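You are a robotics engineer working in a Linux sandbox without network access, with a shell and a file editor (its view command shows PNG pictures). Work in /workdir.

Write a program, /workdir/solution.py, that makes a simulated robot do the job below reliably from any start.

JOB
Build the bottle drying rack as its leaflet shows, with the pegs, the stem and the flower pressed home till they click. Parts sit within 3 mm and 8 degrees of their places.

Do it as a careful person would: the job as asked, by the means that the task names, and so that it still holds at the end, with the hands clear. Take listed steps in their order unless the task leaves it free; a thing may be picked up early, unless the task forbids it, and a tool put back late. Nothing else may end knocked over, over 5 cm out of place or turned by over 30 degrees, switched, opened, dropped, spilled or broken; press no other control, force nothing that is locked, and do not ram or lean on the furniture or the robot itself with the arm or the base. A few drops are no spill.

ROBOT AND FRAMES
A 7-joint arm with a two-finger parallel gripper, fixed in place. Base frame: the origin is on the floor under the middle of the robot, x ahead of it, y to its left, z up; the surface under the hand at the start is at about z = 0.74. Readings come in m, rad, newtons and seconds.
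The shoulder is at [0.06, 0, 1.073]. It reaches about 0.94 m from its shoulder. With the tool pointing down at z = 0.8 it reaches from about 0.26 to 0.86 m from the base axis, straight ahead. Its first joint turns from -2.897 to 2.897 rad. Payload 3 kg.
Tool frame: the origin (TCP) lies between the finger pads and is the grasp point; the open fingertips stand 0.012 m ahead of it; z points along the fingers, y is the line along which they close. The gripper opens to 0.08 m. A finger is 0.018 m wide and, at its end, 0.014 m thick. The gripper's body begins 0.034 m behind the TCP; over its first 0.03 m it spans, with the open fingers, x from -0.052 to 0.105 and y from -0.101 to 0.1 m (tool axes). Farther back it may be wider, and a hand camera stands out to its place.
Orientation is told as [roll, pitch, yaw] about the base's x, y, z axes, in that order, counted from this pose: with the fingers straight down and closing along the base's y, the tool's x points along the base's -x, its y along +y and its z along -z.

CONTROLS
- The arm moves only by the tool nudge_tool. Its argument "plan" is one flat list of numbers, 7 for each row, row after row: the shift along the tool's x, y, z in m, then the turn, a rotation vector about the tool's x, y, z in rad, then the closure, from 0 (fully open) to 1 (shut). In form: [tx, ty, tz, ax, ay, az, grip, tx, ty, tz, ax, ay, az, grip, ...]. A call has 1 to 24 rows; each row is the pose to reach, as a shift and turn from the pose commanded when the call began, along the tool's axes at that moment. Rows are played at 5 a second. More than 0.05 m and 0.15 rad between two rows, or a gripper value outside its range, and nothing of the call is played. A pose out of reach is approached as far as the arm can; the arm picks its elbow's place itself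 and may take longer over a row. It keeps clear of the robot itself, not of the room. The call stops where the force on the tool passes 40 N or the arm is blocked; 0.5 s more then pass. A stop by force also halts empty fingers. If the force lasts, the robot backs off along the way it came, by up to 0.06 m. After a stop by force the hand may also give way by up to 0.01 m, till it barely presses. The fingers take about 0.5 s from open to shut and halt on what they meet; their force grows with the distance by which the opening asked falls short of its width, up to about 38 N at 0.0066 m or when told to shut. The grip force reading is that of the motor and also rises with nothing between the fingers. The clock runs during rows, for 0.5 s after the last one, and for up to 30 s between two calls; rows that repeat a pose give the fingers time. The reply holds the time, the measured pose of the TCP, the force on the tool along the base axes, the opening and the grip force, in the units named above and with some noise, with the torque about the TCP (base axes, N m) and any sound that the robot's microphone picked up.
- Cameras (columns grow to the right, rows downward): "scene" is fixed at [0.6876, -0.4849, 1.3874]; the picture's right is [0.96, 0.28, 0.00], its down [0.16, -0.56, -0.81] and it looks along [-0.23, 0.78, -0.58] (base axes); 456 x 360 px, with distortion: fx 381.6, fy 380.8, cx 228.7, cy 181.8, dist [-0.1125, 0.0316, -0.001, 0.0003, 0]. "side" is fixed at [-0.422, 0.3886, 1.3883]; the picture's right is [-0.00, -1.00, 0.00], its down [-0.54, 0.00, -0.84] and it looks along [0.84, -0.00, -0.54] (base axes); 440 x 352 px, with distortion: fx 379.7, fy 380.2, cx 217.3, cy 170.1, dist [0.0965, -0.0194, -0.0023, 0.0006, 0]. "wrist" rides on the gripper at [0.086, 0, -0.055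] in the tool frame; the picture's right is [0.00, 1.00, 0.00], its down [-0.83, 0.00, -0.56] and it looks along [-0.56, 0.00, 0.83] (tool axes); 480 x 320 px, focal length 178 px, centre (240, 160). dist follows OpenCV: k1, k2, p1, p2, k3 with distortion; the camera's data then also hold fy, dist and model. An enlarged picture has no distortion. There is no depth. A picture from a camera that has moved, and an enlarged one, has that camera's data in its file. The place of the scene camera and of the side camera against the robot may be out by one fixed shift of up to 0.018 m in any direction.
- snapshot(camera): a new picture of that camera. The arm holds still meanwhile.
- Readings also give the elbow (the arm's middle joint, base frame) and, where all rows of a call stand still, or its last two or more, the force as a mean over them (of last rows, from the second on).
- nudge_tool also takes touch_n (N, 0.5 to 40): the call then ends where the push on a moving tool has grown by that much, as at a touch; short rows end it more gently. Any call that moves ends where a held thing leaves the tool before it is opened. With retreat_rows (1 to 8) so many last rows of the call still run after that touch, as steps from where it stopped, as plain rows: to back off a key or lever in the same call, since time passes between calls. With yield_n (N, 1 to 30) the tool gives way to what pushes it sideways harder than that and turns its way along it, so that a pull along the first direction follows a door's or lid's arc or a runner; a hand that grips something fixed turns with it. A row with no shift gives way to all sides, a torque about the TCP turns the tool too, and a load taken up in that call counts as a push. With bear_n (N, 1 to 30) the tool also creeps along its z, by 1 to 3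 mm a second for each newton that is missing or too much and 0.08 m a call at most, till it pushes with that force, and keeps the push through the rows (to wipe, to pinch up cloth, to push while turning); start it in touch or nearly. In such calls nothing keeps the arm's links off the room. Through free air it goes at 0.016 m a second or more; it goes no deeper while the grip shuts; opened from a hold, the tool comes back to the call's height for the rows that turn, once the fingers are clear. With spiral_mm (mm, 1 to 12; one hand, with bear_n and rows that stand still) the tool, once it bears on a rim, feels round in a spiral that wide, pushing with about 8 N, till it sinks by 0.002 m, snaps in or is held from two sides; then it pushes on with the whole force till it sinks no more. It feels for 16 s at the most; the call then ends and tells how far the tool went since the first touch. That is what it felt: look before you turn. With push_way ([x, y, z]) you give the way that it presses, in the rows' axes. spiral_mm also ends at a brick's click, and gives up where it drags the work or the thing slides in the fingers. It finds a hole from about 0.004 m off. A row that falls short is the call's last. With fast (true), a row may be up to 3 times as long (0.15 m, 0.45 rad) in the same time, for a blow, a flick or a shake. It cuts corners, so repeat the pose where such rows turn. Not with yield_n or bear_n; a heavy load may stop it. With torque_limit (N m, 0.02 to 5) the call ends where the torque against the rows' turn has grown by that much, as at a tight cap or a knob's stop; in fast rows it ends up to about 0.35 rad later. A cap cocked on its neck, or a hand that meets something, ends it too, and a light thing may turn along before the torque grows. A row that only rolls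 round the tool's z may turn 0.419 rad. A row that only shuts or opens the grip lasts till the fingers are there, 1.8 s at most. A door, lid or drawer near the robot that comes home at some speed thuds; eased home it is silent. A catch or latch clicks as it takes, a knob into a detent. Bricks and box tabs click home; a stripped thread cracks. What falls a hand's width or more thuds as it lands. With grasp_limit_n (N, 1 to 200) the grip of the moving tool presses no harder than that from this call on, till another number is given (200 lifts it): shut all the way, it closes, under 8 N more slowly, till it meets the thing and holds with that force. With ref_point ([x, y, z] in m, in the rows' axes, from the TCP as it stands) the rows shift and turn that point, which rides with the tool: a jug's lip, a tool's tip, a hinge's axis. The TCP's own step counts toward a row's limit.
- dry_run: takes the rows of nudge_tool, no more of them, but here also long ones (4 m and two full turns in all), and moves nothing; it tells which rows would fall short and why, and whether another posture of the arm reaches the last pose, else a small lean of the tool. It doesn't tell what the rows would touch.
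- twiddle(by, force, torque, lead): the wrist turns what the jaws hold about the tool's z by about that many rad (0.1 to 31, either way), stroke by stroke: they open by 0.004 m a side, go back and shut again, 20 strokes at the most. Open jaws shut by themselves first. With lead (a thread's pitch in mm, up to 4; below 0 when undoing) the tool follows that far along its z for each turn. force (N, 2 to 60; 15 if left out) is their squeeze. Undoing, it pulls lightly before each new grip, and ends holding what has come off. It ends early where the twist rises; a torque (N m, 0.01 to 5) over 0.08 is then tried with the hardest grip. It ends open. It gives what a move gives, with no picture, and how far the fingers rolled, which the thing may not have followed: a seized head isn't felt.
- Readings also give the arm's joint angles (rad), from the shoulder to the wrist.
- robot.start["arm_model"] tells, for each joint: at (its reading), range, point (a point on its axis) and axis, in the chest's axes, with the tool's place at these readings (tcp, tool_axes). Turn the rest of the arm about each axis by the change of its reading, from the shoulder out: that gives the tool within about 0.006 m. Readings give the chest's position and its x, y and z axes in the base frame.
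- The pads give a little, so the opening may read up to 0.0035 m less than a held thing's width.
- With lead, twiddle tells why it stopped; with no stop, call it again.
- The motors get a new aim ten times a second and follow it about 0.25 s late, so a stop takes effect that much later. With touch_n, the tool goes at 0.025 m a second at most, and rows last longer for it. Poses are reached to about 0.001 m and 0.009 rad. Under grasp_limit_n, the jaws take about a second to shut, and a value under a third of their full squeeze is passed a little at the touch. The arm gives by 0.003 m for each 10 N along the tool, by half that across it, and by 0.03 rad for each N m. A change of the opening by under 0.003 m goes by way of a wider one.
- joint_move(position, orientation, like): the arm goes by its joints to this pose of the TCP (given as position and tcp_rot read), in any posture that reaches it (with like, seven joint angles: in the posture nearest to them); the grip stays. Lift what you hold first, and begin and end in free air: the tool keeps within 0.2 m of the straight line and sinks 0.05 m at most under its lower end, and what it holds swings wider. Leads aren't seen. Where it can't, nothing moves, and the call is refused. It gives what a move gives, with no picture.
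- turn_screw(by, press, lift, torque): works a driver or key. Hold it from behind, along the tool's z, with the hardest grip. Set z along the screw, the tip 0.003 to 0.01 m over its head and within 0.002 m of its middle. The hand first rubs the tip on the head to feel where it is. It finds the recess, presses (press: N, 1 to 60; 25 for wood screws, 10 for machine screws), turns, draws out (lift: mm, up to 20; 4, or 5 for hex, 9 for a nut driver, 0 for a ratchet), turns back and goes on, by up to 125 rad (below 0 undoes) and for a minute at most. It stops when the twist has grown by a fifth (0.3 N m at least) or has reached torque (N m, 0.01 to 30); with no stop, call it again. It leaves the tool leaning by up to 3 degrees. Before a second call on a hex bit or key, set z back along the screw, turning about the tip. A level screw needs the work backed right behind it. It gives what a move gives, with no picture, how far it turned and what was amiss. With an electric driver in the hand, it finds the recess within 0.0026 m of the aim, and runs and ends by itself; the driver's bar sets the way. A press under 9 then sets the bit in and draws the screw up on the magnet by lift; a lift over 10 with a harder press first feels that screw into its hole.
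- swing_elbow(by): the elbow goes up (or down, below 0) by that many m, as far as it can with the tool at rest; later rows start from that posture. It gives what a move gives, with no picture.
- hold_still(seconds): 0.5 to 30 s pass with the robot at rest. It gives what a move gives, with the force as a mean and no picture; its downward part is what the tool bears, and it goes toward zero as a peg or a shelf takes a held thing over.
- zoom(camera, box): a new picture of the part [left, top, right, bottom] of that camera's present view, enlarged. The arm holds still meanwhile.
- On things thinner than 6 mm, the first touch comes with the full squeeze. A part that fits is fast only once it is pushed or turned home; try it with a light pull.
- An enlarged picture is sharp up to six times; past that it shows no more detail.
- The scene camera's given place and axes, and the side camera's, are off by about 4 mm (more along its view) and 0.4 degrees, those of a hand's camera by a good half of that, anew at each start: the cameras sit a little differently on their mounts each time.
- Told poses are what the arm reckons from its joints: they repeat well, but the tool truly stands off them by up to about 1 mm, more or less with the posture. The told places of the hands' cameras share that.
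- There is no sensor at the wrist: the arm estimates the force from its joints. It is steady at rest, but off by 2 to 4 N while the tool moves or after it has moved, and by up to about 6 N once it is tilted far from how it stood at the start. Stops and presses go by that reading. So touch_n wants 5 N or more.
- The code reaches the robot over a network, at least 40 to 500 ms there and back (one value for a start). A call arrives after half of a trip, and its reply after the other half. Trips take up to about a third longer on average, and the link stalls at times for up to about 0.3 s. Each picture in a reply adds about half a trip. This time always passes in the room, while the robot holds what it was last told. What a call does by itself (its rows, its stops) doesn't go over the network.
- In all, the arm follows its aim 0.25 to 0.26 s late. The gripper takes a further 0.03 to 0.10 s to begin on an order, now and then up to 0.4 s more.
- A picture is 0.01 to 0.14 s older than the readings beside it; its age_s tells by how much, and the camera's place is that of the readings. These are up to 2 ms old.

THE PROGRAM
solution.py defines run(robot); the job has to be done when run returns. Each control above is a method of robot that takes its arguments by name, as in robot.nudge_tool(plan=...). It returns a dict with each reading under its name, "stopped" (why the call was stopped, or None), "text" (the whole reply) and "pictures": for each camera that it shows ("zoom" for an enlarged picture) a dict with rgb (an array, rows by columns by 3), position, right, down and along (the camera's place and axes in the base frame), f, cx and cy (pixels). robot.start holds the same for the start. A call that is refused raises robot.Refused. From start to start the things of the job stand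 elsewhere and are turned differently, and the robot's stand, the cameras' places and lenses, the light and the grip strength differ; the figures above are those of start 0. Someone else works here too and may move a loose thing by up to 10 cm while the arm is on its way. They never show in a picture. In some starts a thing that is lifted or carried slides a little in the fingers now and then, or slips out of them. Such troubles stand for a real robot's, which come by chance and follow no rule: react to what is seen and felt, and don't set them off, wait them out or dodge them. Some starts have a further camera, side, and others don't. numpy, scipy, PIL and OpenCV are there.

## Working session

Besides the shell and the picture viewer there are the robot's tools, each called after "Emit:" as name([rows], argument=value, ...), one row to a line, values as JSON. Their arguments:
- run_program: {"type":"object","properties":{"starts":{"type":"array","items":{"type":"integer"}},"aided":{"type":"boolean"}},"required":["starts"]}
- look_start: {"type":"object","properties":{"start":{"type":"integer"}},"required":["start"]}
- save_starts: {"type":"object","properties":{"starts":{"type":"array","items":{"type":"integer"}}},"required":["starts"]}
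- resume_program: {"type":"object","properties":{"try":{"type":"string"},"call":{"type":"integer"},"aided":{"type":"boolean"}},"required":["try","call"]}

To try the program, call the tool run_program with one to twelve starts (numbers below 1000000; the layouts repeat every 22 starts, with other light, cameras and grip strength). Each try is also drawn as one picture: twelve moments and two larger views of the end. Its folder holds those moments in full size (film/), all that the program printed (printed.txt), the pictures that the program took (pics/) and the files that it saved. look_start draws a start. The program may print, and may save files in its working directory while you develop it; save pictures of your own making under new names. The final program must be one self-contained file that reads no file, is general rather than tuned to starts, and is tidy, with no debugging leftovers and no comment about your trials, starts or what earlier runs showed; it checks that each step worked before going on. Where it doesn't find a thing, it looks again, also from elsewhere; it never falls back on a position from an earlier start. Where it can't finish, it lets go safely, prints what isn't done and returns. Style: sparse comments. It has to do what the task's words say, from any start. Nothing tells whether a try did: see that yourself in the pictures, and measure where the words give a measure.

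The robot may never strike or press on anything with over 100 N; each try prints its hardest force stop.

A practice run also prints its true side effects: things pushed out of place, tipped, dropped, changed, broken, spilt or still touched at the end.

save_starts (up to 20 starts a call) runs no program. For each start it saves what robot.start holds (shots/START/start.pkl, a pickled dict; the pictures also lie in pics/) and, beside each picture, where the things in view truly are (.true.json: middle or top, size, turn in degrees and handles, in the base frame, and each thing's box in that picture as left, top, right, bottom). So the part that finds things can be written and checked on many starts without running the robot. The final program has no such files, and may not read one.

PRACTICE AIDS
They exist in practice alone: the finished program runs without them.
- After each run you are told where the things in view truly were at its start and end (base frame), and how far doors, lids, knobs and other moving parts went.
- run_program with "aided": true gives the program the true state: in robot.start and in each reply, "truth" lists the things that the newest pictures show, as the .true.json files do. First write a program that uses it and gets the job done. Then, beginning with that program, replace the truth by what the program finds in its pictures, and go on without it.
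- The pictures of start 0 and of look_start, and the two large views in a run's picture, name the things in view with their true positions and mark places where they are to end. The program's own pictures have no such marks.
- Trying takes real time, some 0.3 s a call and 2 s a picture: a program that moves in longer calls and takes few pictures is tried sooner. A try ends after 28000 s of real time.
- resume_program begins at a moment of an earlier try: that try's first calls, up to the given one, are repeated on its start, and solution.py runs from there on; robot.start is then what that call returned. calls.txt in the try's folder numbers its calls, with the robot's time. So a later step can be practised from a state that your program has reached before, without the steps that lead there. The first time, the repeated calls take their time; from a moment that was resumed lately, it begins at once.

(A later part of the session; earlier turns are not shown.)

```bash
cd /workdir; cat src/d_scene.py
```

```text
# ---------------------------------------------------------------- scene

class Seat:
    """A part's place on the base. It enters there at the height of the mouth."""

    def __init__(self, shape, at, foot, mouth, clicks=False):
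        self.shape, self.local, self.depth, self.clicks = shape, shift(np.r_[at, foot]), mouth - foot, clicks
        self.on_stem = mouth > SOCKET_TOP
        self.filled = False

    def offset(self, base, T):
        """A part's pose against the nearest right one."""
        return max((inv(base @ self.local @ turn) @ T for turn in self.shape.symmetries()), key=np.trace)


def rack_seats():
    """In the order of the leaflet."""
    top = 0.21
    return ([Seat(HOOP, at, PLATE, SOCKET_TOP) for at in HOOP_SEATS] + [Seat(POT, POT_SEAT, PLATE, 0.029)]
            + [Seat(shape, at, 0.021, SOCKET_TOP, True)
               for shape, seats in ((SHORT, SHORT_SEATS), (TALL, TALL_SEATS), (STEM, [STEM_SEAT])) for at in seats]
            + [Seat(shape, STEM_SEAT, foot, top, shape is FLOWER)
               for shape, foot in ((WIDE, 0.105), (SLEEVE, 0.131), (NARROW, 0.171), (FLOWER, 0.199))])


def polar(radius, azimuth, height, pitch=0.2):
    return pointing_down(circle(azimuth) * radius + UP * height, azimuth, pitch)


def best_fit(fits):
    return max(fits, key=lambda found: found[1], default=(None, 0))


def right_way_up(pot, views):
    """The pot's open end is the one with the green band."""
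    band = circle(np.arange(40) * TURN / 40) * 0.027 + UP * 0.068

    def green(T):
        return sum(view.sample(view.colours[..., GREEN], view.project(apply(T, band))[0]).sum() for view in views)

    return max(pot, pot @ raised(spin(TURN / 2, X), POT.height), key=green)


class Scene:
    """Where the base, the parts and the obstacles are."""

    def __init__(self, arm):
        self.arm = arm
        self.seats = rack_seats()
        self.base = self.leaflet = self.azimuth = self.free = None
        self.loose, self.shunned, self.first_views = [], [], []
        self.doubt = self.ridges = self.queried = joined([])

    def built(self, base=None):
        base = self.base if base is None else base
        return [Thing(seat.shape, base @ seat.local, seat) for seat in self.seats if seat.filled]

    def undone(self, seat):
        """The empty seats that come before this one."""
        return [other for other in self.seats[:self.seats.index(seat)] if not other.filled]

    def movable(self):
        """The parts that are not fast, those on the stem first and from below."""
        capped = any(seat.filled and seat.clicks and seat.on_stem for seat in self.seats)
        placed = [thing for thing in self.built() if not thing.seat.clicks and not (capped and thing.seat.on_stem)]
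        return sorted(placed, key=lambda thing: not thing.seat.on_stem) + self.loose

    def without(self, things):
        scene = copy.copy(self)
        scene.loose = [thing for thing in self.loose if thing not in things]
        scene.seats = [seat for seat in self.seats if all(thing.seat is not seat for thing in things)]
        return scene

    def points(self, but=(), base=True):
        """The surfaces of all known things."""
        things = self.loose + self.built() + [self.leaflet] + [Thing(BASE, self.base)] * base
        return joined(thing.skin for thing in things if thing and thing not in but)

    def view_from(self, tool, points=None):
        self.arm.unwind()
        self.arm.move(within_reach(tool, NEAREST, FARTHEST - 0.01))
        return self.arm.look(points)

    def find_base(self, views):
        """Tells whether the views show the base, and takes over its place."""
        places = Volume(views, shift(X * 0.25), (1.2, 1.7)).scan(
            BASE, [raised(spin(a), TABLE) for a in BASE.turns(0.09)], 3)
        base, quality = best_fit(fit(BASE, T, views, [0.005, 0.005, 0.0003, 0.002, 0.002, 0.04], 0.008,
                                     joined(thing.skin for thing in self.built(T))) for _, T in places)
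        if quality > 0.45:
            self.base = base
        return quality > 0.45

    def begin(self):
        self.arm.rise()
        first = heading(self.arm.tool[:3, 3])
        views = []
        for azimuth in [first] + sorted(np.arange(-2, 3) * 0.6, key=lambda a: abs(a - first / 2)):
            views.append(self.view_from(polar(0.5, azimuth, HIGH)))
            if len(views) > 1 and self.find_base(views):
                break
        else:
            raise Setback('the base is not to be seen')
        self.azimuth = heading(self.base[:3, 3])
        self.first_views = views = self.sweep()
        self.find_base(views)
        self.calibrate(views)
        self.take_stock(views)

    def sweep(self, offset=0.):
        self.arm.rise()
        azimuth = self.azimuth + offset
        arcs = ([polar(0.5 + offset / 3, azimuth + a, HIGH) for a in np.linspace(-0.77, 0.77, 5)]
                + [polar(0.72 + offset / 5, azimuth + a, HIGH - 0.02) for a in np.linspace(0.58, -0.58, 4)])
        return [self.view_from(tool) for tool in arcs]

    def calibrate(self, views):
        """Circles over the base to learn how the camera sits on the hand."""
        centre, azimuth = self.base[:3, 3] * [1, 1, 0], heading(self.base[:3, 3])
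        sockets = apply(self.base, BASE.inside[:, :3])
        self.arm.move(pointing_down(centre + UP * 1.1, azimuth - TURN / 4))
        postures = [(0.95, yaw, 0) for yaw in np.arange(-1, 3) * TURN / 4] + [(0.99, 0, 0.5), (0.99, 0, -0.2)]
        close = [self.view_from(pointing_down(centre + UP * z, azimuth + yaw, pitch), sockets)
                 for z, yaw, pitch in postures]
        self.base = calibrate(self.arm.camera, self.base, close + views[5:])
        if min(fit(BASE, self.base, [view], [0.0005] * 6, 0.002)[1] for view in close) < 0.45:
            self.arm.camera.mount = np.eye(4)
            raise Setback('the pictures of the base do not agree')
        for view in views:
            view.paint()

    def survey(self):
        views = self.sweep()
        self.find_base(views)
        self.take_stock(views, [view.since(first) for view, first in zip(views, self.first_views)])

    def circle_round(self, centre, points=None):
        """Three views of a place, from high enough to pass over everything."""
        self.arm.rise()
        yaws = heading(centre) + np.array([-1., 0, 1])
        reach = np.clip(norm(centre[:2]) - 0.6, 0.08, 0.2)
        return [self.view_from(pointing_down(centre * [1, 1, 0] - circle(yaw) * reach + UP * 1.08, yaw, 0.2), points)
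                for yaw in yaws]

    def overview(self, *shapes):
        """The seats of these shapes, and views of them."""
        seats = [seat for seat in self.seats if seat.shape in shapes]
        points = joined(apply(self.base @ seat.local, seat.shape.skin) for seat in seats)
        return seats, self.circle_round(points.mean(0), points)

    def take_stock(self, views, changes=()):
        """Finds the parts afresh, and looks from elsewhere if some are missing."""
        volume = Volume(views, spin(self.azimuth) @ shift(X * 0.56), (0.85, 1.5))
        places = volume.scan(LEAFLET, [raised(spin(a), TABLE) for a in np.arange(-0.9, 0.9, 0.06)], 2)
        T, quality = best_fit(fit(LEAFLET, T, views, [0.02, 0.02, 0.001, 0.002, 0.02, 0.06], 0.02) for _, T in places)
        if quality > 0.3:
            self.leaflet = Thing(LEAFLET, T)
        self.map_table(volume)
        former, self.loose = self.loose, []
        self.seek(volume, changes, former)
        if any(self.missing(seat.shape) for seat in self.seats):
            views = self.sweep(rng.choice([-1, 1]) * rng.uniform(0.1, 0.25))
            self.seek(Volume(views, volume.centre, volume.size, volume.allowed), (), former)
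        if not changes:
            holders = [apply(thing.pose, HOLDERS[thing.shape]) for thing in self.loose if thing.shape in HOLDERS]
            self.ridges = joined([volume.rims(), *holders])

    def seek(self, volume, changes, former):
        """A part that seems to stand in a new place may have fallen, so it gets a closer look."""
        spots = {}
        for shape in dict.fromkeys(seat.shape for seat in self.seats if self.missing(seat.shape)):
            spots[shape] = []
            for thing in self.find_standing(shape, volume):
                stayed = any(norm(thing.middle - old.middle) < 0.008 and lean(old.pose) < 0.2 for old in former)
                if stayed or not changes:
                    self.loose.append(thing)
                else:
                    spots[shape].append(thing.middle)
        for old in former:
            if self.missing(old.shape) and all(norm(old.middle - thing.middle) > 0.012 for thing in self.loose):
                T, quality = fit(old.shape, old.pose, volume.views, [0.001] * 3 + [0.02] * 3, 0.002, self.points())
                note('kept?', old.shape.name, round(quality, 2), six(inv(old.pose) @ T))
                if quality > 0.45:
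                    self.loose.append(Thing(old.shape, T))
        for shape in spots:
            if self.missing(shape):
                self.find_fallen(shape, spots[shape], volume, changes)

    def missing(self, shape):
        return (sum(seat.shape is shape and not seat.filled for seat in self.seats)
                - sum(thing.shape is shape for thing in self.loose))

    def map_table(self, volume):
        """Parts are sought on the table; what borders it, except in front, may be a wall."""
        table = volume.table()
        outline = apply(inv(volume.plane(0)) @ self.base, corners(box((-0.18, 0.18), (-0.12, 0.12), (0, 0))))
        cv2.fillConvexPoly(table, cv2.convexHull(np.int32(outline[:, :2])), 1)
        volume.allowed = cv2.dilate(table, disc(4))
        lattice = np.zeros_like(table)
        lattice[::5, ::5] = 1
        bare = volume.places(table & lattice)
        beyond = volume.places(cv2.dilate(table, disc(45)) & (1 - table) & lattice)
        back = max(circle(np.arange(0, TURN, 0.02)), key=lambda way: np.quantile(bare @ way, 0.005))
        beyond = beyond[beyond @ back > np.quantile(bare @ back, 0.005) + 0.03]
        if self.leaflet:
            x, y, _ = apply(inv(self.leaflet.pose), beyond).T
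            beyond = beyond[(x < -0.03) | (abs(y) > 0.24)]
        self.doubt = joined(beyond + UP * z for z in (0.81, 0.84, 0.87))
        beside = apply(shift(self.base[:3, 3]) @ spin(heading(-back)), grid((-0.05, -0.45, 0), (0.15, 0.45, 0), 0.015))
        merit = np.minimum(volume.clearance(beside), 0.12) - 2 * (norm(beside[:, :2], axis=1) - 0.58) ** 2
        self.free = beside[merit.argmax()]

    def find_standing(self, shape, volume):
        wanted, found = self.missing(shape), []
        taken = self.built() + [thing for thing in self.loose if thing.shape is shape]
        for score, T in volume.scan(shape, [raised(spin(a), TABLE + 0.003) for a in shape.turns(0.2)], wanted + 8):
            vacant = all(norm(thing.middle - apply(T, shape.middle)) > 0.02 for thing in taken)
            if score > 0.25 and vacant and len(found) < wanted + 3:
                starts = [T @ spin(a) for a in shape.turns(0.4)] if shape is FLOWER else [T]
                T, quality = best_fit(fit(shape, start, volume.views, [0.004, 0.004, 0.003, 0.06, 0.06, 0.2], 0.005)
                                      for start in starts)
                found.append((score * quality, Thing(shape, T)))
        found.sort(key=lambda pair: -pair[0])
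        return [thing for merit, thing in found[:wanted] if merit > 0.22]

    def unexplained(self, views):
        sockets = apply(self.base, BASE.skin[BASE.skin[:, 2] > PLATE])
        known = np.r_[self.points([self.leaflet], base=False), sockets]
        return [view.without(known) for view in views]

    def leftover(self, views, *region):
        plate = apply(self.base, BASE.skin[BASE.skin[:, 2] <= PLATE])
        return Volume([view.against(plate) for view in self.unexplained(views)], *region)

    def find_fallen(self, shape, spots, whole, changes):
        """Seeks the part in any attitude where the known things leave its colour unexplained."""
        region = whole.centre, whole.size, whole.allowed
        plain, fresh = (self.leftover(views, *region) for views in (whole.views, changes))
        attitudes = shape.attitudes((0.1, 0.8, TURN / 4, TURN / 2), np.arange(0, TURN, 0.26), [0.008])
        places = plain.scan(shape, attitudes, 8)
        spots = spots + (fresh.blobs(shape.colour, 3) if changes else []) + [apply(T, shape.middle) for _, T in places]
        visited, doubtful = [], []
        for spot in spots:
            if self.missing(shape) and len(visited) < 5 and all(norm((spot - other)[:2]) > 0.04 for other in visited):
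                visited.append(spot)
                T, quality = self.examine(shape, spot, changes)
                note('examined', shape.name, spot, round(quality, 2), T is not None and (T[:3, 3], round(np.degrees(lean(T)))))
                if quality > 0.62:
                    self.loose.append(Thing(shape, T))
                elif quality > 0.47:
                    doubtful.append((T, quality))
        if doubtful and self.missing(shape):
            self.loose.append(Thing(shape, best_fit(doubtful)[0]))

    def examine(self, shape, spot, changes):
        around = spot + circle(np.arange(8) * TURN / 8) * (0.035 + 0.6 * shape.height)
        close = self.circle_round(spot, around)
        views = self.unexplained(close)
        supports = 0.002, 0.02, max(0.032, spot[2] - TABLE - 0.015)
        volumes = [self.leftover(each, shift(spot), [0.08 + shape.height] * 2)
                   for each in [close, [*close, *changes]][:1 + bool(changes)]]
        places = [shift(spot - shape.middle)]
        for ways in np.split(np.arange(40) * TURN / 40, 4):
            attitudes = shape.attitudes((0.1, 0.4, 0.75, 1.1, 1.35, TURN / 4, 1.8, 2.5, TURN / 2), ways, supports)
            places += [T for volume in volumes for _, T in volume.scan(shape, attitudes, 2)]

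        def settle(starts):
            spread = np.array([0.003, 0.003, 0.003, 0.06, 0.06, 0.06])
            rough = [fit(shape, T, views, 3 * spread, 0.01, pivot=shift(apply(T, shape.middle))) for T in starts]
            return best_fit(locate(shape, T, views, spread, pivot=shift(apply(T, shape.middle)))
                            for T, _ in sorted(rough, key=lambda found: -found[1])[:3])

        first = settle(places)
        end_for_end = [first[0] @ raised(spin(TURN / 2, X), z) for z in np.linspace(0.3, 1.7, 15) * shape.height]
        T, quality = best_fit([first, settle(end_for_end)])
        return right_way_up(T, close) if shape is POT else T, quality

    def check(self, view, target):
        """Makes sure that the loose parts around the target are still where they were."""
        for thing in self.loose:
            close = thing is not target and norm((thing.middle - target.middle)[:2]) < 0.25
            queried = len(near(self.queried, thing.middle, 0.01))
            if close and not queried and presence(thing, view, self.points([thing])) < 0.3:
                self.queried = np.r_[self.queried, [thing.middle]]
                raise Setback(f'the {thing.shape.name} has been moved')
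```

```bash
cd /workdir; cat src/e_plan.py
```

```text
# ---------------------------------------------------------------- planning

# A place to take a part at: the tool's yaw there (None for any), the line that the pads touch, and the slack at each.
Hold = collections.namedtuple('Hold', 'point width yaw along slack cost least', defaults=(0., UP, 0.005, 0., None))


def shaft(width, heights, slack):
    return [Hold(UP * z, width, slack=slack - 0.002 * bool(i), cost=0.15 * i ** 0.4) for i, z in enumerate(heights)]


def bars(width, heights, at=(0, 0), cost=0.):
    return [Hold(np.r_[at, z], width, None, cost=cost) for z in heights]


def branches(ring):
    return [Hold(0.3 * rod.a + 0.7 * rod.b, 0.006, None, unit(rod.b - rod.a), cost=0.5)
            for _, rod in ring.solids if isinstance(rod, Rod)]


STANDING = {
    HOOP: [Hold(UP * 0.073, 0.008, TURN / 4, Y, 0.009), Hold(UP * 0.052, 0.074, slack=0.003, cost=0.8)]
    + [Hold(Y * y + UP * 0.05, 0.008, slack=0.007, cost=0.9) for y in (0.033, -0.033)],
    POT: [Hold(UP * z, 0.054, slack=0.012, cost=cost) for z, cost in ((0.066, 0), (0.075, 0.1), (0.082, 0.25))],
    SHORT: shaft(0.0124, (0.065, 0.048), 0.009),
    TALL: shaft(0.0124, (0.11, 0.085), 0.009),
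    STEM: shaft(0.012, (0.174, 0.148, 0.11), 0.009),
    WIDE: [Hold(UP * 0.029, 0.025, slack=0.006), Hold(UP * 0.033 + X * 0.031, 0.069, TURN / 2, Y, cost=0.9)]
    + [Hold(UP * 0.032, 0.025, yaw, cost=0.15) for yaw in np.arange(1, 4) * TURN / 16],
    SLEEVE: shaft(0.021, (0.034, 0.026), 0.008),
    NARROW: [Hold(UP * 0.029, 0.025), Hold(UP * 0.035, 0.073, TURN / 8, slack=0.0035, cost=0.3)]
    + [Hold(UP * 0.032, 0.025, yaw, slack=0.0045, cost=0.15) for yaw in (-0.24, 0.24)],
    FLOWER: [Hold(UP * 0.016 + X * 0.0015, 0.04, side * TURN / 4, Y, 0.009) for side in (1, -1)]}
FALLEN = {
    HOOP: [Hold(UP * 0.054, 0.074, slack=0.003), Hold(UP * 0.072, 0.008, None, Y, cost=0.2)]
    + [bar for y in (0.033, -0.033) for bar in bars(0.008, (0.052, 0.035, 0.015), (0, y), 0.1)],
    POT: bars(0.054, (0.075, 0.06, 0.04, 0.02, 0.005)),
    SHORT: bars(0.0124, np.arange(0.076, 0.025, -0.012)),
    TALL: bars(0.0124, np.arange(0.121, 0.025, -0.013)),
    STEM: bars(0.012, np.arange(0.182, 0.095, -0.014)) + bars(0.0184, np.arange(0.076, 0.015, -0.01), cost=0.2),
    WIDE: bars(0.025, (0.022, 0.013, 0.004)) + branches(WIDE),
    SLEEVE: bars(0.021, (0.033, 0.02)),
    NARROW: bars(0.025, (0.022, 0.013, 0.004)) + branches(NARROW),
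    FLOWER: bars(0.0246, [0.003])
    + [Hold(UP * 0.017 + circle(a - TURN / 4) * 0.0015, 0.04, a, circle(a)) for a in (np.arange(5) + 1.25) * TURN / 5]}
APPROACH = 0.034


class Grasp:
    """A hold with the tool's pose in the part's frame."""

    def __init__(self, hold, local, cost):
        self.point, self.width, self.along = hold.point, hold.width, hold.along
        self.least = hold.least or self.width - 0.0035
        self.local, self.cost = local, hold.cost + cost
        self.opening, self.loosened = min(self.width + 2 * hold.slack, WIDEST), min(self.width + 0.01, WIDEST)

    def fits(self, shape):
        own = apply(inv(self.local), shape.skin)
        return (box_distance(hand_boxes(self.opening), own).min() > 0.001
                and box_distance(hand_boxes(self.width + 0.006), own).min() > -0.0005)

    def catches(self, shape, T):
        """Whether the pads would close on the part, with this pose in the tool frame."""
        pad = grid((-0.008, self.width / 2 - 0.002, -0.011), (0.008, self.width / 2 - 0.002, 0.009), 0.002)
        return shape.distance(apply(inv(T), np.r_[pad, pad * [1, -1, 1]])).min() < 0

    def contact(self, T):
        """The frame in which the part at this pose is touched: x along the line of contact, y across the pads."""
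        across = np.cross(self.local[:3, 1], self.along)
        return T @ pose(np.c_[self.along, self.local[:3, 1], -across], self.point)

    def clamped(self, T):
        """The part's pose in the tool frame once the pads have centred and squared it."""
        point, along = apply(T, self.point), T[:3, :3] @ self.along
        square = rot(np.cross(along, unit(along * [1, 0, 1])))
        return pose(square, point * [1, 0, 1]) @ shift(-point) @ T


@functools.cache
def grasps(shape):
    """For a standing part, the best first."""
    pitches = np.r_[0.15, np.arange(0.3, 0.52, 0.03), 0.58, 0.68, 0.8, 0.95]
    options = [Grasp(hold, pointing_down(hold.point, hold.yaw, pitch), 0.6 * pitch ** 2 + 0.1 * abs(pitch))
               for hold in STANDING[shape] for pitch in np.r_[0, pitches, -pitches]]
    return sorted((grasp for grasp in options if grasp.fits(shape)), key=lambda grasp: grasp.cost)


def fallen_holds(shape, T):
    """Holds, each with the ways in which the fingers may close on it."""
    for hold in FALLEN[shape]:
        along = T[:3, :3] @ hold.along
        if hold.yaw is None:
            ways = rot(np.outer(np.arange(24) * TURN / 24, along)) @ unit(np.cross(along, UP + 1e-6 * X))
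        else:
            ways = np.outer([1, -1], T[:3, :3] @ circle(hold.yaw + TURN / 4))
        yield hold, ways[abs(ways[:, 2]) < 0.35]


def rough_holds(shape, T):
    """Holds from any side, in which the part swings round as the fingers close."""
    skin, least = apply(T, shape.skin), min(hold.width for hold in FALLEN[shape]) / 2
    spots = [shape.middle] if shape is FLOWER else [hold.point for hold in FALLEN[shape]]
    for spot, across in itertools.product(apply(T, np.array(spots)), circle(np.arange(12) * TURN / 24)):
        beside = np.cross(across, UP)
        span = (skin - spot)[abs((skin - spot) @ beside) < 0.012] @ across
        point = apply(inv(T), spot + across * (span.min() + span.max()) / 2)
        if np.ptp(span) < 0.06:
            hold = Hold(point, np.ptp(span) + 0.001, along=beside @ T[:3, :3], cost=0.5 + 10 * np.ptp(span), least=least)
            yield hold, [across, -across]


def fallen_grasps(shape, T, floor, holds):
    """The fingers close nearly level. Where the part lies low, only the pads' corners get at it."""
    for hold, ways in holds(shape, T):
        point = apply(T, hold.point)
        for across, pitch in itertools.product(ways, np.arange(-0.6, 1.3, 0.1)):
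            down = unit(across * across[2] - UP)
            tool = pose(np.c_[np.cross(across, down), across, down], point) @ spin(pitch, Y)
            corner = np.array([-0.009 * np.clip(3 * tool[2, 0], -1, 1), 0, 0.012])
            excess = floor + 0.0003 - lowest(tool, hand_boxes(hold.width + 2 * hold.slack)[:6])
            least = max(excess / -(tool[2, :3] @ corner), 0)
            for share in {least, max(least, 0.7)} if least < 0.82 else ():
                grasp = Grasp(hold, inv(T) @ tool @ shift(-share * corner), 0.4 * share ** 2 + 0.5 * abs(across[2]))
                if grasp.fits(shape):
                    yield grasp


def lowest(tool, boxes):
    return apply(tool, joined(map(corners, boxes)))[:, 2].min()


def room(tool, opening, points, floor=TABLE):
    """The gaps around the fingers, and around the rest of the hand and the wrist."""
    boxes, rods = hand_boxes(opening), links(tool)
    q = apply(inv(tool), points)
    q = q[(abs(q - [0.03, 0, -0.06]) < [0.12, 0.14, 0.13]).all(1)]
    bottom = min(min(rod.a[2], rod.b[2]) - rod.radius for rod in rods)
    high = points[points[:, 2] > bottom - 0.04]
    below = min(bottom, lowest(tool, boxes[6:])) - floor - 0.003
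    return (box_distance(boxes[:6], q).min(initial=1),
            min(box_distance(boxes[6:], q).min(initial=below), *[rod.distance(high).min(initial=1) for rod in rods]))


class Site:
    """The surroundings of a place where the hand has to work while it sees a target.

    It comes and goes from above, so the space under the rings counts as taken.
    """

    def __init__(self, scene, target, but=(), floor=TABLE):
        self.target, self.floor, self.shunned = target, floor, scene.shunned
        shadows = [thing.skin[::2] - UP * depth for thing in scene.built() if thing.shape in (WIDE, NARROW)
                   for depth in (0.025, 0.05, 0.075)]
        points = near(joined([scene.points(but), *shadows]), target[0], 0.4)
        self.points = points[points[:, 2] > floor + 0.001]
        self.doubt, self.ridges = near(scene.doubt, target[0], 0.3), near(scene.ridges, target[0], 0.1)
        self.screens = near(scene.points(but, base=False), target[0], 0.16)

    def cost(self, tool, opening, lift):
        tilt, yaw = posture(tool)
        if abs(yaw) > 2.65 or norm(tilt) > 1.3 or lowest(tool, hand_boxes(opening)[:6]) < self.floor:
            return np.inf
        reach, fold = max(norm(stretch(T)) for T in (tool, raised(tool, 0.12))), norm(stretch(tool)[:2])
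        if reach > FARTHEST or fold < NEAREST:
            return np.inf
        stops = [tool, backed(tool, APPROACH)] if norm(tilt) > 0.35 else [tool]
        gap = (np.array([room(T, opening, self.points, self.floor) for T in stops]) * [2.5, 1]).min()
        tried = sum(np.exp(-norm((tool - T)[:3] * [1.5, 1.5, 1.5, 25]) ** 2) for T in self.shunned)
        if gap < 0.001 or tried > 2:
            return np.inf
        eye = (raised(tool, lift) @ MOUNT)[:3, 3]
        blind = np.mean([Rod(eye, point, 0.004).distance(self.screens).min(initial=1) < 0 for point in self.target])
        walls, ridges = (box_distance(hand_boxes(opening), apply(inv(tool), points))
                         for points in (self.doubt, self.ridges))
        wrist = ramp(wrist_room(tool, self.points), 0, -0.05) * (0.2 + ramp(forearm(tool)[1], 0.35, 0.15))
        return (np.exp(-gap / 0.008) + 0.3 * blind + wrist + tried + 0.7 * ramp(ridges.min(initial=1), 0.004, -0.002)
                + ramp(walls.min(initial=1), 0.05, -0.005) ** 2 + 0.003 * (walls < 0.01).sum()
                + 0.1 * ramp(abs(yaw), 2.2, 2.65) + 0.2 * ramp(max(reach - FARTHEST, NEAREST - fold), -0.03, 0)
                + 0.5 * ramp(norm(tilt), 0.7, 1.3) + 0.01 * abs(yaw + TURN / 8))


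def cheapest(options):
    return min(options, key=lambda option: option[0])


def fall(seat, held):
    """How far above its seat a part has to be let go, so that the stem stays clear of the hand."""
    axis = np.linspace(-UP * 0.05, UP * (seat.depth - 0.004), 40)
    for height in np.arange(0, seat.depth - 0.012, 0.002) if seat.on_stem else []:
        if box_distance(hand_boxes(0.03)[6:], apply(held, axis - UP * height)).min() > 0.009:
            return height
    return max(seat.depth - 0.012, 0) * seat.on_stem


def placing(scene, seat, held, opening):
    """The best turn to put a part in its seat in, as (cost, pose in the base's frame)."""
    home = scene.base @ seat.local
    site = Site(scene, apply(home, circle(np.arange(6) * TURN / 6) * 0.008 + UP * seat.depth))
    if seat.on_stem:
        site.points, site.screens = (points[norm(points[:, :2] - home[:2, 3], axis=1) > 0.011]
                                     for points in (site.points, site.screens))
    height = fall(seat, held)
    return cheapest((site.cost(raised(home @ turn, height) @ inv(held), opening, seat.depth + 0.012 - height),
                     seat.local @ turn) for turn in seat.shape.symmetries())


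def lowerings(held, opening):
    """Tool poses that set a part down, as (cost, pose): a slender one flat, any other as upright as it gets."""
    boxes, slender, options = hand_boxes(opening), held.shape in HOLDERS, []
    for pitch in np.arange(-0.8, 1.3, 0.1):
        tool = pointing_down(0, 0, pitch)
        tool = raised(tool, TABLE - apply(tool, held.skin)[:, 2].min())
        drop = TABLE - min(lowest(tool, boxes[6:]) - 0.014, lowest(tool, boxes[:6]) - 0.001, TABLE)
        if drop < 0.035:
            cost = 3 * abs(lean(tool @ held.pose) - slender * TURN / 4) + 25 * drop + 0.3 * pitch ** 2
            options.append((cost, raised(tool, drop)))
    return sorted(options, key=lambda option: option[0])


def laying(scene, held, opening):
    """The tool pose that sets a part down on the free place, where a leaning hand gets at a slender one again."""
    site, slender, best = Site(scene, scene.free[None]), held.shape in HOLDERS, (np.inf, None)
    for (cost, tool), yaw in itertools.product(lowerings(held, opening), np.arange(6) * TURN / 6):
        if cost < best[0]:
            tool = shift(scene.free * [1, 1, 0]) @ spin(yaw + heading(scene.free)) @ tool
            T = tool @ held.pose
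            again = pointing_down([*apply(T, UP * held.shape.height)[:2], TABLE + 0.02], heading(T[:3, 2]), 0.75)
            cost += site.cost(tool, opening, 0) + slender * min(site.cost(again, opening, 0), 3)
            best = cheapest([best, (cost, tool)])
    if best[1] is None:
        raise Setback(f'there is no room to lay the {held.shape.name} down')
    return best[1]


def pick_site(scene, thing):
    target = apply(thing.pose, np.outer([0.5, 0.2, 0.9], UP * thing.shape.height))
    on_base = (abs(apply(inv(scene.base), thing.skin)[:, :2]) < [0.16, 0.1]).all()
    floor = np.clip(thing.skin[:, 2].min() - 0.001, TABLE + PLATE * on_base, TABLE + PLATE)
    return Site(scene, target, [thing], floor)


def offers(thing, floor, kind):
    """Grasps, each with the part's equal poses that it may be used in."""
    poses = [thing.pose] + [thing.pose @ raised(spin(TURN / 2, X), SLEEVE.height)] * (thing.shape is SLEEVE)
    upright = min(poses, key=lean)
    if kind:
        return [(grasp, [T]) for T in poses for holds in kind for grasp in fallen_grasps(thing.shape, T, floor, holds)]
    turns = upright @ np.array(thing.shape.symmetries())
    return [(grasp, turns) for grasp in grasps(thing.shape) if lean(upright) < 0.5]


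def choose(scene, things, later=lambda grasp: 0, unusual=(fallen_holds,)):
    """The best one of equal parts to take, as (thing, its pose, grasp); later(grasp) is the cost of what follows."""
    later = functools.cache(later)
    best, choice = np.inf, None
    sites = [pick_site(scene, thing) for thing in things]
    for kind in (None, unusual):
        options = [(*offer, thing, site)
                   for thing, site in zip(things, sites) for offer in offers(thing, site.floor, kind)]
        for grasp, poses, thing, site in sorted(options, key=lambda option: option[0].cost):
            if grasp.cost >= best:
                break
            cost, T = cheapest((site.cost(T @ grasp.local, grasp.opening, APPROACH), T) for T in poses)
            if cost + grasp.cost < best:
                cost += grasp.cost + later(grasp)
                if cost < best:
                    best, choice = cost, (thing, T, grasp)
        if choice:
            return choice


def hindrances(scene, thing):
    """The parts that keep the hand from the thing; of those on the stem, only the uppermost."""
    def workable(tools, gone):
        site = pick_site(scene.without(gone), thing)
        return [(tool, opening) for tool, opening in tools if site.cost(tool, opening, APPROACH) < 2.5]

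    gone, stacked = [other for other in scene.movable() if other is not thing], []
    floor = pick_site(scene, thing).floor
    tools = workable([(T @ grasp.local, grasp.opening) for kind in (None, (fallen_holds, rough_holds))
                      for grasp, poses in offers(thing, floor, kind) for T in poses], gone)
    for other in list(gone):
        on_stem, rest = other.seat and other.seat.on_stem, [each for each in gone if each is not other]
        left = [] if on_stem and stacked else workable(tools, rest)
        if left:
            tools, gone = left, rest
        elif on_stem:
            stacked.append(other)
    return [other for other in gone if tools and other not in stacked[:-1]]


def removal(scene, things):
    """The choice for the first of the things that can be taken to the free place."""
    for thing in things:
        def lowered(grasp):
            return min([np.inf] + [cost for cost, _ in lowerings(Thing(thing.shape, inv(grasp.local)), grasp.opening)])

        choice = choose(scene.without([thing]), [thing], lowered, (fallen_holds, rough_holds))
        if choice:
            return choice


def headroom(scene, start, goal, opening, held):
    """The least height at which the hand and its load get from over the start to over the goal."""
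    points = np.r_[scene.points(), scene.doubt]
    height = max(start[2, 3], goal[2, 3])

    def blocked(tool, around):
        if held:
            skin, load = held.shape.skin, tool @ held.pose
            gap = box_distance([[skin.min(0) - UP * 0.012, skin.max(0)]], apply(inv(load), around)).min(initial=1)
            if min(gap, apply(load, skin)[:, 2].min() - TABLE - 0.015) < 0.016:
                return True
        return min(room(tool, opening, around)) < 0.016 or norm(stretch(tool)) < NEAREST

    for tool in [start] + line(start, goal, 0.02):
        around = near(points, tool[:3, 3], 0.4)
        while height < HIGH + 0.1 and blocked(within_reach(raised(tool, height - tool[2, 3])), around):
            height += 0.008
    return height
```

```bash
cd /workdir; cat src/a_geometry.py
```

```text
"""Builds the bottle drying rack, guided by the hand camera and by touch."""
import collections
import contextlib
import copy
import functools
import itertools

import cv2
import numpy as np
from scipy import ndimage
from scipy.spatial import cKDTree
from scipy.spatial.transform import Rotation

norm, inv = np.linalg.norm, np.linalg.inv
X, Y, UP = np.eye(3)
TABLE = 0.74
TURN = 2 * np.pi
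rng = np.random.default_rng(0)


# ---------------------------------------------------------------- poses

def unit(v):
    return v / np.maximum(norm(v, axis=-1, keepdims=True), 1e-12)


def ramp(x, low, high):
    return np.clip((x - low) / (high - low), 0, 1)


def wrap(angle):
    return (angle + np.pi) % TURN - np.pi


def rot(v):
    return Rotation.from_rotvec(v).as_matrix()


def rotvec(R):
    return Rotation.from_matrix(R).as_rotvec()


def pose(R=np.eye(3), p=(0, 0, 0)):
    T = np.eye(4)
    T[:3, :3], T[:3, 3] = R, p
    return T


def shift(v):
    return pose(p=v)


def spin(angle, axis=UP):
    return pose(rot(axis * angle))


def raised(T, height):
    return shift(UP * height) @ T


def backed(tool, distance):
    return tool @ shift(-UP * distance)


def twist(x):
    return pose(rot(x[3:6]), x[:3])


def apply(T, points):
    return points @ T[:3, :3].T + T[:3, 3]


def heading(v):
    return np.arctan2(v[1], v[0])


def lean(T):
    return np.arccos(np.clip(T[2, 2], -1, 1))


def circle(angles):
    return np.stack([np.cos(angles), np.sin(angles), np.zeros_like(angles)], -1)


def grid(low, high, step):
    axes = [np.arange(a, b + 1e-9, step) for a, b in zip(low, high)]
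    return np.stack(np.meshgrid(*axes, indexing='ij'), -1).reshape(-1, len(axes))


def thin(points, count):
    return points[rng.permutation(len(points))[:count]]


def near(points, centre, radius):
    return points[norm(points[:, :2] - centre[:2], axis=1) < radius]


def joined(clouds):
    return np.concatenate([np.zeros((0, 3)), *clouds])


def pointing_down(point, yaw=0., pitch=0.):
    """Tool pose; the camera looks along the yaw, and a positive pitch raises it."""
    return pose(rot(UP * yaw) @ rot(Y * (np.pi + pitch)), point)


# ---------------------------------------------------------------- shapes
# An outline is a list of (points, tangents, outward normals) as seen from an eye.

def flanks(a, b, radius, eye):
    axis = unit(b - a)
    toward = eye - a - axis * ((eye - a) @ axis)
    sine = min(radius / max(norm(toward), 1e-9), 0.999)
    count = int(np.clip(norm(b - a) / 0.003, 2, 20))
    line = a + np.outer((np.arange(count) + 0.5) / count, b - a)
    sides = [unit(toward) * sine + side * np.cross(axis, unit(toward)) * np.sqrt(1 - sine ** 2)
             for side in (1, -1)]
    return [(line + radius * n, np.tile(axis, (count, 1)), np.tile(n, (count, 1))) for n in sides]


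class Rod:
    def __init__(self, a, b, radius):
        self.a, self.b, self.radius = np.array(a, float), np.array(b, float), radius

    def distance(self, points, hollow=False):
        along = self.b - self.a
        t = np.clip((points - self.a) @ along / (along @ along), 0, 1)
        return norm(points - self.a - t[..., None] * along, axis=-1) - self.radius

    def outline(self, eye):
        return flanks(self.a, self.b, self.radius, eye)


class Tube:
    def __init__(self, low, high, radius, bore=0., chamfer=0., at=(0, 0)):
        self.a, self.b = np.r_[at, low], np.r_[at, high]
        self.radius, self.bore, self.chamfer = radius, bore, chamfer

    def distance(self, points, hollow=False):
        r = norm(points[..., :2] - self.a[:2], axis=-1)
        across = r - self.radius
        if hollow and self.bore:
            across = np.maximum(across, self.bore + self.chamfer - r)
        return np.maximum(across, np.maximum(self.a[2] - points[..., 2], points[..., 2] - self.b[2]))

    def outline(self, eye):
        out = circle(np.linspace(0, TURN, 20 if self.radius < 0.02 else 48, endpoint=False))
        along = np.cross(UP, out)
        curves = flanks(self.a, self.b, self.radius, eye)
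        for end, inward in ((self.a, UP), (self.b, -UP)):
            curves.append((end + self.radius * out, along, out))
            if self.bore and (end - eye) @ inward > 0:
                curves.append((end + inward * self.chamfer + self.bore * out, along, -out))
        return curves


class Egg:
    def __init__(self, centre, radii, yaw=0.):
        self.centre, self.axes = np.array(centre, float), rot(UP * yaw) * radii
        self.inverse = inv(self.axes)

    def distance(self, points, hollow=False):
        q = (points - self.centre) @ self.inverse.T
        return (norm(q, axis=-1) - 1) / np.maximum(norm(unit(q) @ self.inverse, axis=-1), 100)

    def outline(self, eye):
        w = self.inverse @ (eye - self.centre)
        u = unit(np.cross(w, [0.3, 0.9, 0.1]))
        basis = np.array([u, np.cross(unit(w), u), unit(w)])
        out = circle(np.linspace(0, TURN, 20, endpoint=False))
        sine = min(1 / norm(w), 0.999)
        q = (out * np.sqrt(1 - sine ** 2) + UP * sine) @ basis
        along = np.cross(UP, out) @ basis
        return [(self.centre + q @ self.axes.T, unit(along @ self.axes.T), unit(q @ self.inverse))]


PINK, GREEN, YELLOW, PALE, BRIGHT = range(5)


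class Shape:
    """Coloured solids in the thing's own frame: origin at its foot, z up.

    `fold` is its symmetry about z, 0 for a round thing.
    """

    def __init__(self, name, solids, fold, size):
        self.name, self.solids, self.fold = name, solids, fold
        self.colour = solids[0][0]
        size = np.array(size)
        step = max(0.002, (np.prod(size + 0.03) / 1e5) ** (1 / 3))
        points = grid(-size * [0.5, 0.5, 0] - 0.016, size * [0.5, 0.5, 1] + 0.016, step)
        points += rng.uniform(-0.5, 0.5, points.shape) * step
        each = np.array([solid.distance(points) for _, solid in solids])
        depth = each.min(0)
        tagged = np.c_[points, np.array([colour for colour, _ in solids])[each.argmin(0)]]
        self.inside = thin(tagged[(depth < -0.0015) & (depth > -0.005)], 100)
        self.around = thin(tagged[(depth > 0.008) & (depth < 0.015) & (points[:, 2] > 0)], 100)
        skin = points[abs(depth) < step / 2]
        self.skin = skin[np.unique(np.round(skin / 0.005), axis=0, return_index=True)[1]]
        self.middle = UP * size[2] / 2
        self.height = size[2]

    def distance(self, points, hollow=False):
        return np.min([solid.distance(points, hollow) for _, solid in self.solids], axis=0)

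    def outline(self, eye):
        """Points of the edges that the eye sees, with tangents, normals and colours."""
        curves = [(*curve, np.full(len(curve[0]), colour))
                  for colour, solid in self.solids for curve in solid.outline(eye)]
        points, along, out, colours = map(np.concatenate, zip(*curves))
        rays = points[:, None] + unit(eye - points)[:, None] * np.r_[0, np.geomspace(6e-4, 0.09, 28)][:, None]
        seen = self.distance(rays, hollow=True).min(1) > -0.0002
        return points[seen], along[seen], out[seen], colours[seen]

    def turns(self, step):
        span = TURN / max(self.fold, 1)
        return np.linspace(0, span, max(1, round(span / step)) if self.fold else 1, endpoint=False)

    def symmetries(self):
        count = self.fold or 36
        return [spin(i * TURN / count) for i in range(count)]

    def attitudes(self, tilts, ways, supports):
        """How it may have fallen, resting at these heights over the table."""
        turned = [spin(way) @ spin(tilt, Y) @ spin(roll) for tilt in tilts for way in ways for roll in self.turns(0.5)]
        return [raised(T, TABLE + support - apply(T, self.skin)[:, 2].min()) for T in turned for support in supports]


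def painted(colour, *solids):
    return [(colour, solid) for solid in solids]


def hoop_shape():
    bend = [(0, 0.013 + 0.02 * np.cos(a), 0.052 + 0.02 * np.sin(a)) for a in np.linspace(0, TURN / 4, 5)]
    half = np.array([(0, 0.033, 0.004), *bend])
    line = np.r_[half, half[::-1] * [1, -1, 1]]
    solids = [Rod(a, b, 0.004) for a, b in zip(line, line[1:])] + [Egg(line[i], 0.004) for i in (0, -1)]
    return Shape('hoop', painted(PINK, *solids), 2, (0.008, 0.074, 0.076))


def peg_shape(name, colour, height):
    ball = UP * (height - 0.007)
    solids = Tube(0, 0.012, 0.0055), Tube(0.012, 0.0155, 0.0095), Rod(UP * 0.019, ball, 0.0062), Egg(ball, 0.007)
    return Shape(name, painted(colour, *solids), 0, (0.019, 0.019, height))


def ring_shape(name, colour, reach):
    solids = [Tube(0, 0.026, 0.0125, 0.0065)]
    for out in circle((np.arange(4) + 0.5) * TURN / 4):
        elbow, tip = out * (reach - 0.008) + UP * 0.014, out * reach + UP * 0.032
        solids += [Rod(out * 0.012 + UP * 0.0076, elbow, 0.0029), Rod(elbow, tip, 0.0029), Egg(tip, 0.0035)]
    return Shape(name, painted(colour, *solids), 4, (1.6 * reach, 1.6 * reach, 0.035))


def flower_shape():
    petals = [Egg(circle(a) * 0.0131 + UP * 0.017, (0.0089, 0.0074, 0.003), a) for a in np.arange(5) * TURN / 5]
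    solids = painted(PINK, Tube(0, 0.016, 0.0123), *petals) + painted(YELLOW, Egg(UP * 0.02, (0.008, 0.008, 0.0037)))
    return Shape('flower', solids, 5, (0.044, 0.044, 0.024))


HOOP_SEATS = [(-0.0165 - 0.03 * i, -0.0485) for i in range(5)]
SHORT_SEATS = [(0.063, y) for y in (-0.065, 0, 0.065)]
TALL_SEATS = [(0.128, y) for y in (-0.065, 0, 0.065)]
STEM_SEAT, POT_SEAT = (-0.107, 0.051), (-0.017, 0.0545)
PLATE, SOCKET_TOP = 0.0198, 0.033


def base_shape():
    def sockets(colour, seats, radius, bore):
        return painted(colour, *[Tube(PLATE, SOCKET_TOP, radius, bore, 0.0015, seat) for seat in seats])

    legs = [(x, y + side) for x, y in HOOP_SEATS for side in (-0.033, 0.033)]
    solids = (sockets(PINK, legs, 0.0082, 0.0044) + sockets(YELLOW, SHORT_SEATS, 0.0098, 0.006)
              + sockets(GREEN, TALL_SEATS, 0.0098, 0.006) + sockets(PALE, [STEM_SEAT], 0.0098, 0.006)
              + painted(PALE, Tube(PLATE, 0.029, 0.0315, 0.0278, 0.0015, POT_SEAT)))
    shape = Shape('base', solids, 1, (0.32, 0.2, SOCKET_TOP))
    shape.skin = np.r_[shape.skin, grid((-0.16, -0.1, PLATE), (0.16, 0.1, PLATE), 0.01)]
    return shape


def pot_shape():
    shape = Shape('pot', painted(PALE, Tube(0, 0.08, 0.027, 0.024)), 0, (0.054, 0.054, 0.08))
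    out = circle(np.arange(40) * TURN / 40)
    rim, within, without = (np.c_[out * radius + UP * 0.08, np.full(40, BRIGHT)] for radius in (0.0255, 0.017, 0.035))
    shape.inside = np.r_[shape.inside[:40], rim, rim]
    shape.around = np.r_[shape.around[:40], within, without]
    return shape


BASE = base_shape()
HOOP = hoop_shape()
POT = pot_shape()
SHORT = peg_shape('short peg', YELLOW, 0.084)
TALL = peg_shape('tall peg', GREEN, 0.129)
STEM = Shape('stem', painted(PALE, Tube(0, 0.012, 0.0055), Tube(0.012, 0.084, 0.0092), Tube(0.084, 0.189, 0.006)),
             0, (0.018, 0.018, 0.189))
STEM_TOP = Shape('stem', STEM.solids[2:], 0, (0.018, 0.018, 0.189))
WIDE = ring_shape('wide ring', GREEN, 0.044)
SLEEVE = Shape('sleeve', painted(PALE, Tube(0, 0.04, 0.0104, 0.0062, 0.001)), 0, (0.021, 0.021, 0.04))
NARROW = ring_shape('narrow ring', YELLOW, 0.033)
FLOWER = flower_shape()

RAILS = grid((-0.006, -0.042, 0.014), (0.006, 0.042, 0.014), 0.012)
CUP = circle(np.arange(8) * TURN / 8) * 0.008 + UP * 0.012
HOLDERS = {HOOP: RAILS, SHORT: CUP, TALL: CUP, STEM: CUP}


def leaflet_shape():
    def sheet(low, high, step):
        across, up = grid(low, high, step).T
        return np.c_[up * np.sin(0.52), across, 0.006 + up * np.cos(0.52)]

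    edge = sheet((-0.21, 0), (0.21, 0.297), 0.003)[[0, 99, -1, -100, 0]]
    shape = Shape('leaflet', painted(PALE, *[Rod(a, b, 0.0005) for a, b in zip(edge, edge[1:])]), 1, (0.3, 0.42, 0.27))
    rim = np.r_[grid((-0.03, -0.21, 0.006), (-0.015, 0.21, 0.006), 0.015),
                sheet((-0.235, 0), (-0.235, 0.1), 0.005), sheet((0.235, 0), (0.235, 0.1), 0.005)]
    face = thin(sheet((-0.2, 0.01), (0.2, 0.16), 0.025), 100)
    shape.inside, shape.around = (np.c_[points, np.full(len(points), PALE)] for points in (face, rim))
    shape.skin = sheet((-0.21, 0), (0.21, 0.3), 0.012)
    return shape


LEAFLET = leaflet_shape()


class Thing:
    def __init__(self, shape, T, seat=None):
        self.shape, self.pose, self.seat = shape, T, seat

    @property
    def skin(self):
        return apply(self.pose, self.shape.skin)

    @property
    def middle(self):
        return apply(self.pose, self.shape.middle)

    @property
    def surroundings(self):
        return self.middle + circle(np.arange(8) * TURN / 8) * (0.035 + 0.6 * self.shape.height)


def box(x, y, z):
    return np.array([x, y, z], float).T


MOUNT = pose(np.array([[0, -0.827, -0.562], [1, 0, 0], [0, -0.562, 0.827]]), (0.086, 0, -0.055))
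FINGER = ((0, 0.015), (-0.012, 0.012)), ((0.002, 0.021), (-0.022, -0.01)), ((0.004, 0.028), (-0.036, -0.02))


def hand_boxes(opening):
    """Fingers first, then the body, the camera and the flange, in the tool frame."""
    fingers = [box((-0.0095, 0.0095), sorted(side * (opening / 2 + np.array(y))), z)
               for side in (1, -1) for y, z in FINGER]
    return fingers + [box((-0.023, 0.023), (-0.102, 0.102), (-0.06, -0.034)),
                      box((-0.032, 0.032), (-0.104, 0.104), (-0.11, -0.055)),
                      box((-0.052, -0.02), (-0.017, 0.017), (-0.11, -0.045)),
                      box((0.066, 0.113), (-0.019, 0.019), (-0.09, -0.043)),
                      box((-0.05, 0.09), (-0.045, 0.045), (-0.16, -0.085))]


def box_distance(boxes, points):
    boxes = np.array(boxes)
    q = np.maximum(boxes[:, 0] - points[..., None, :], points[..., None, :] - boxes[:, 1])
    return (norm(np.maximum(q, 0), axis=-1) + np.minimum(q.max(-1), 0)).min(-1)


def corners(block):
    return block[grid((0, 0, 0), (1, 1, 1), 1).astype(int), np.arange(3)]
```

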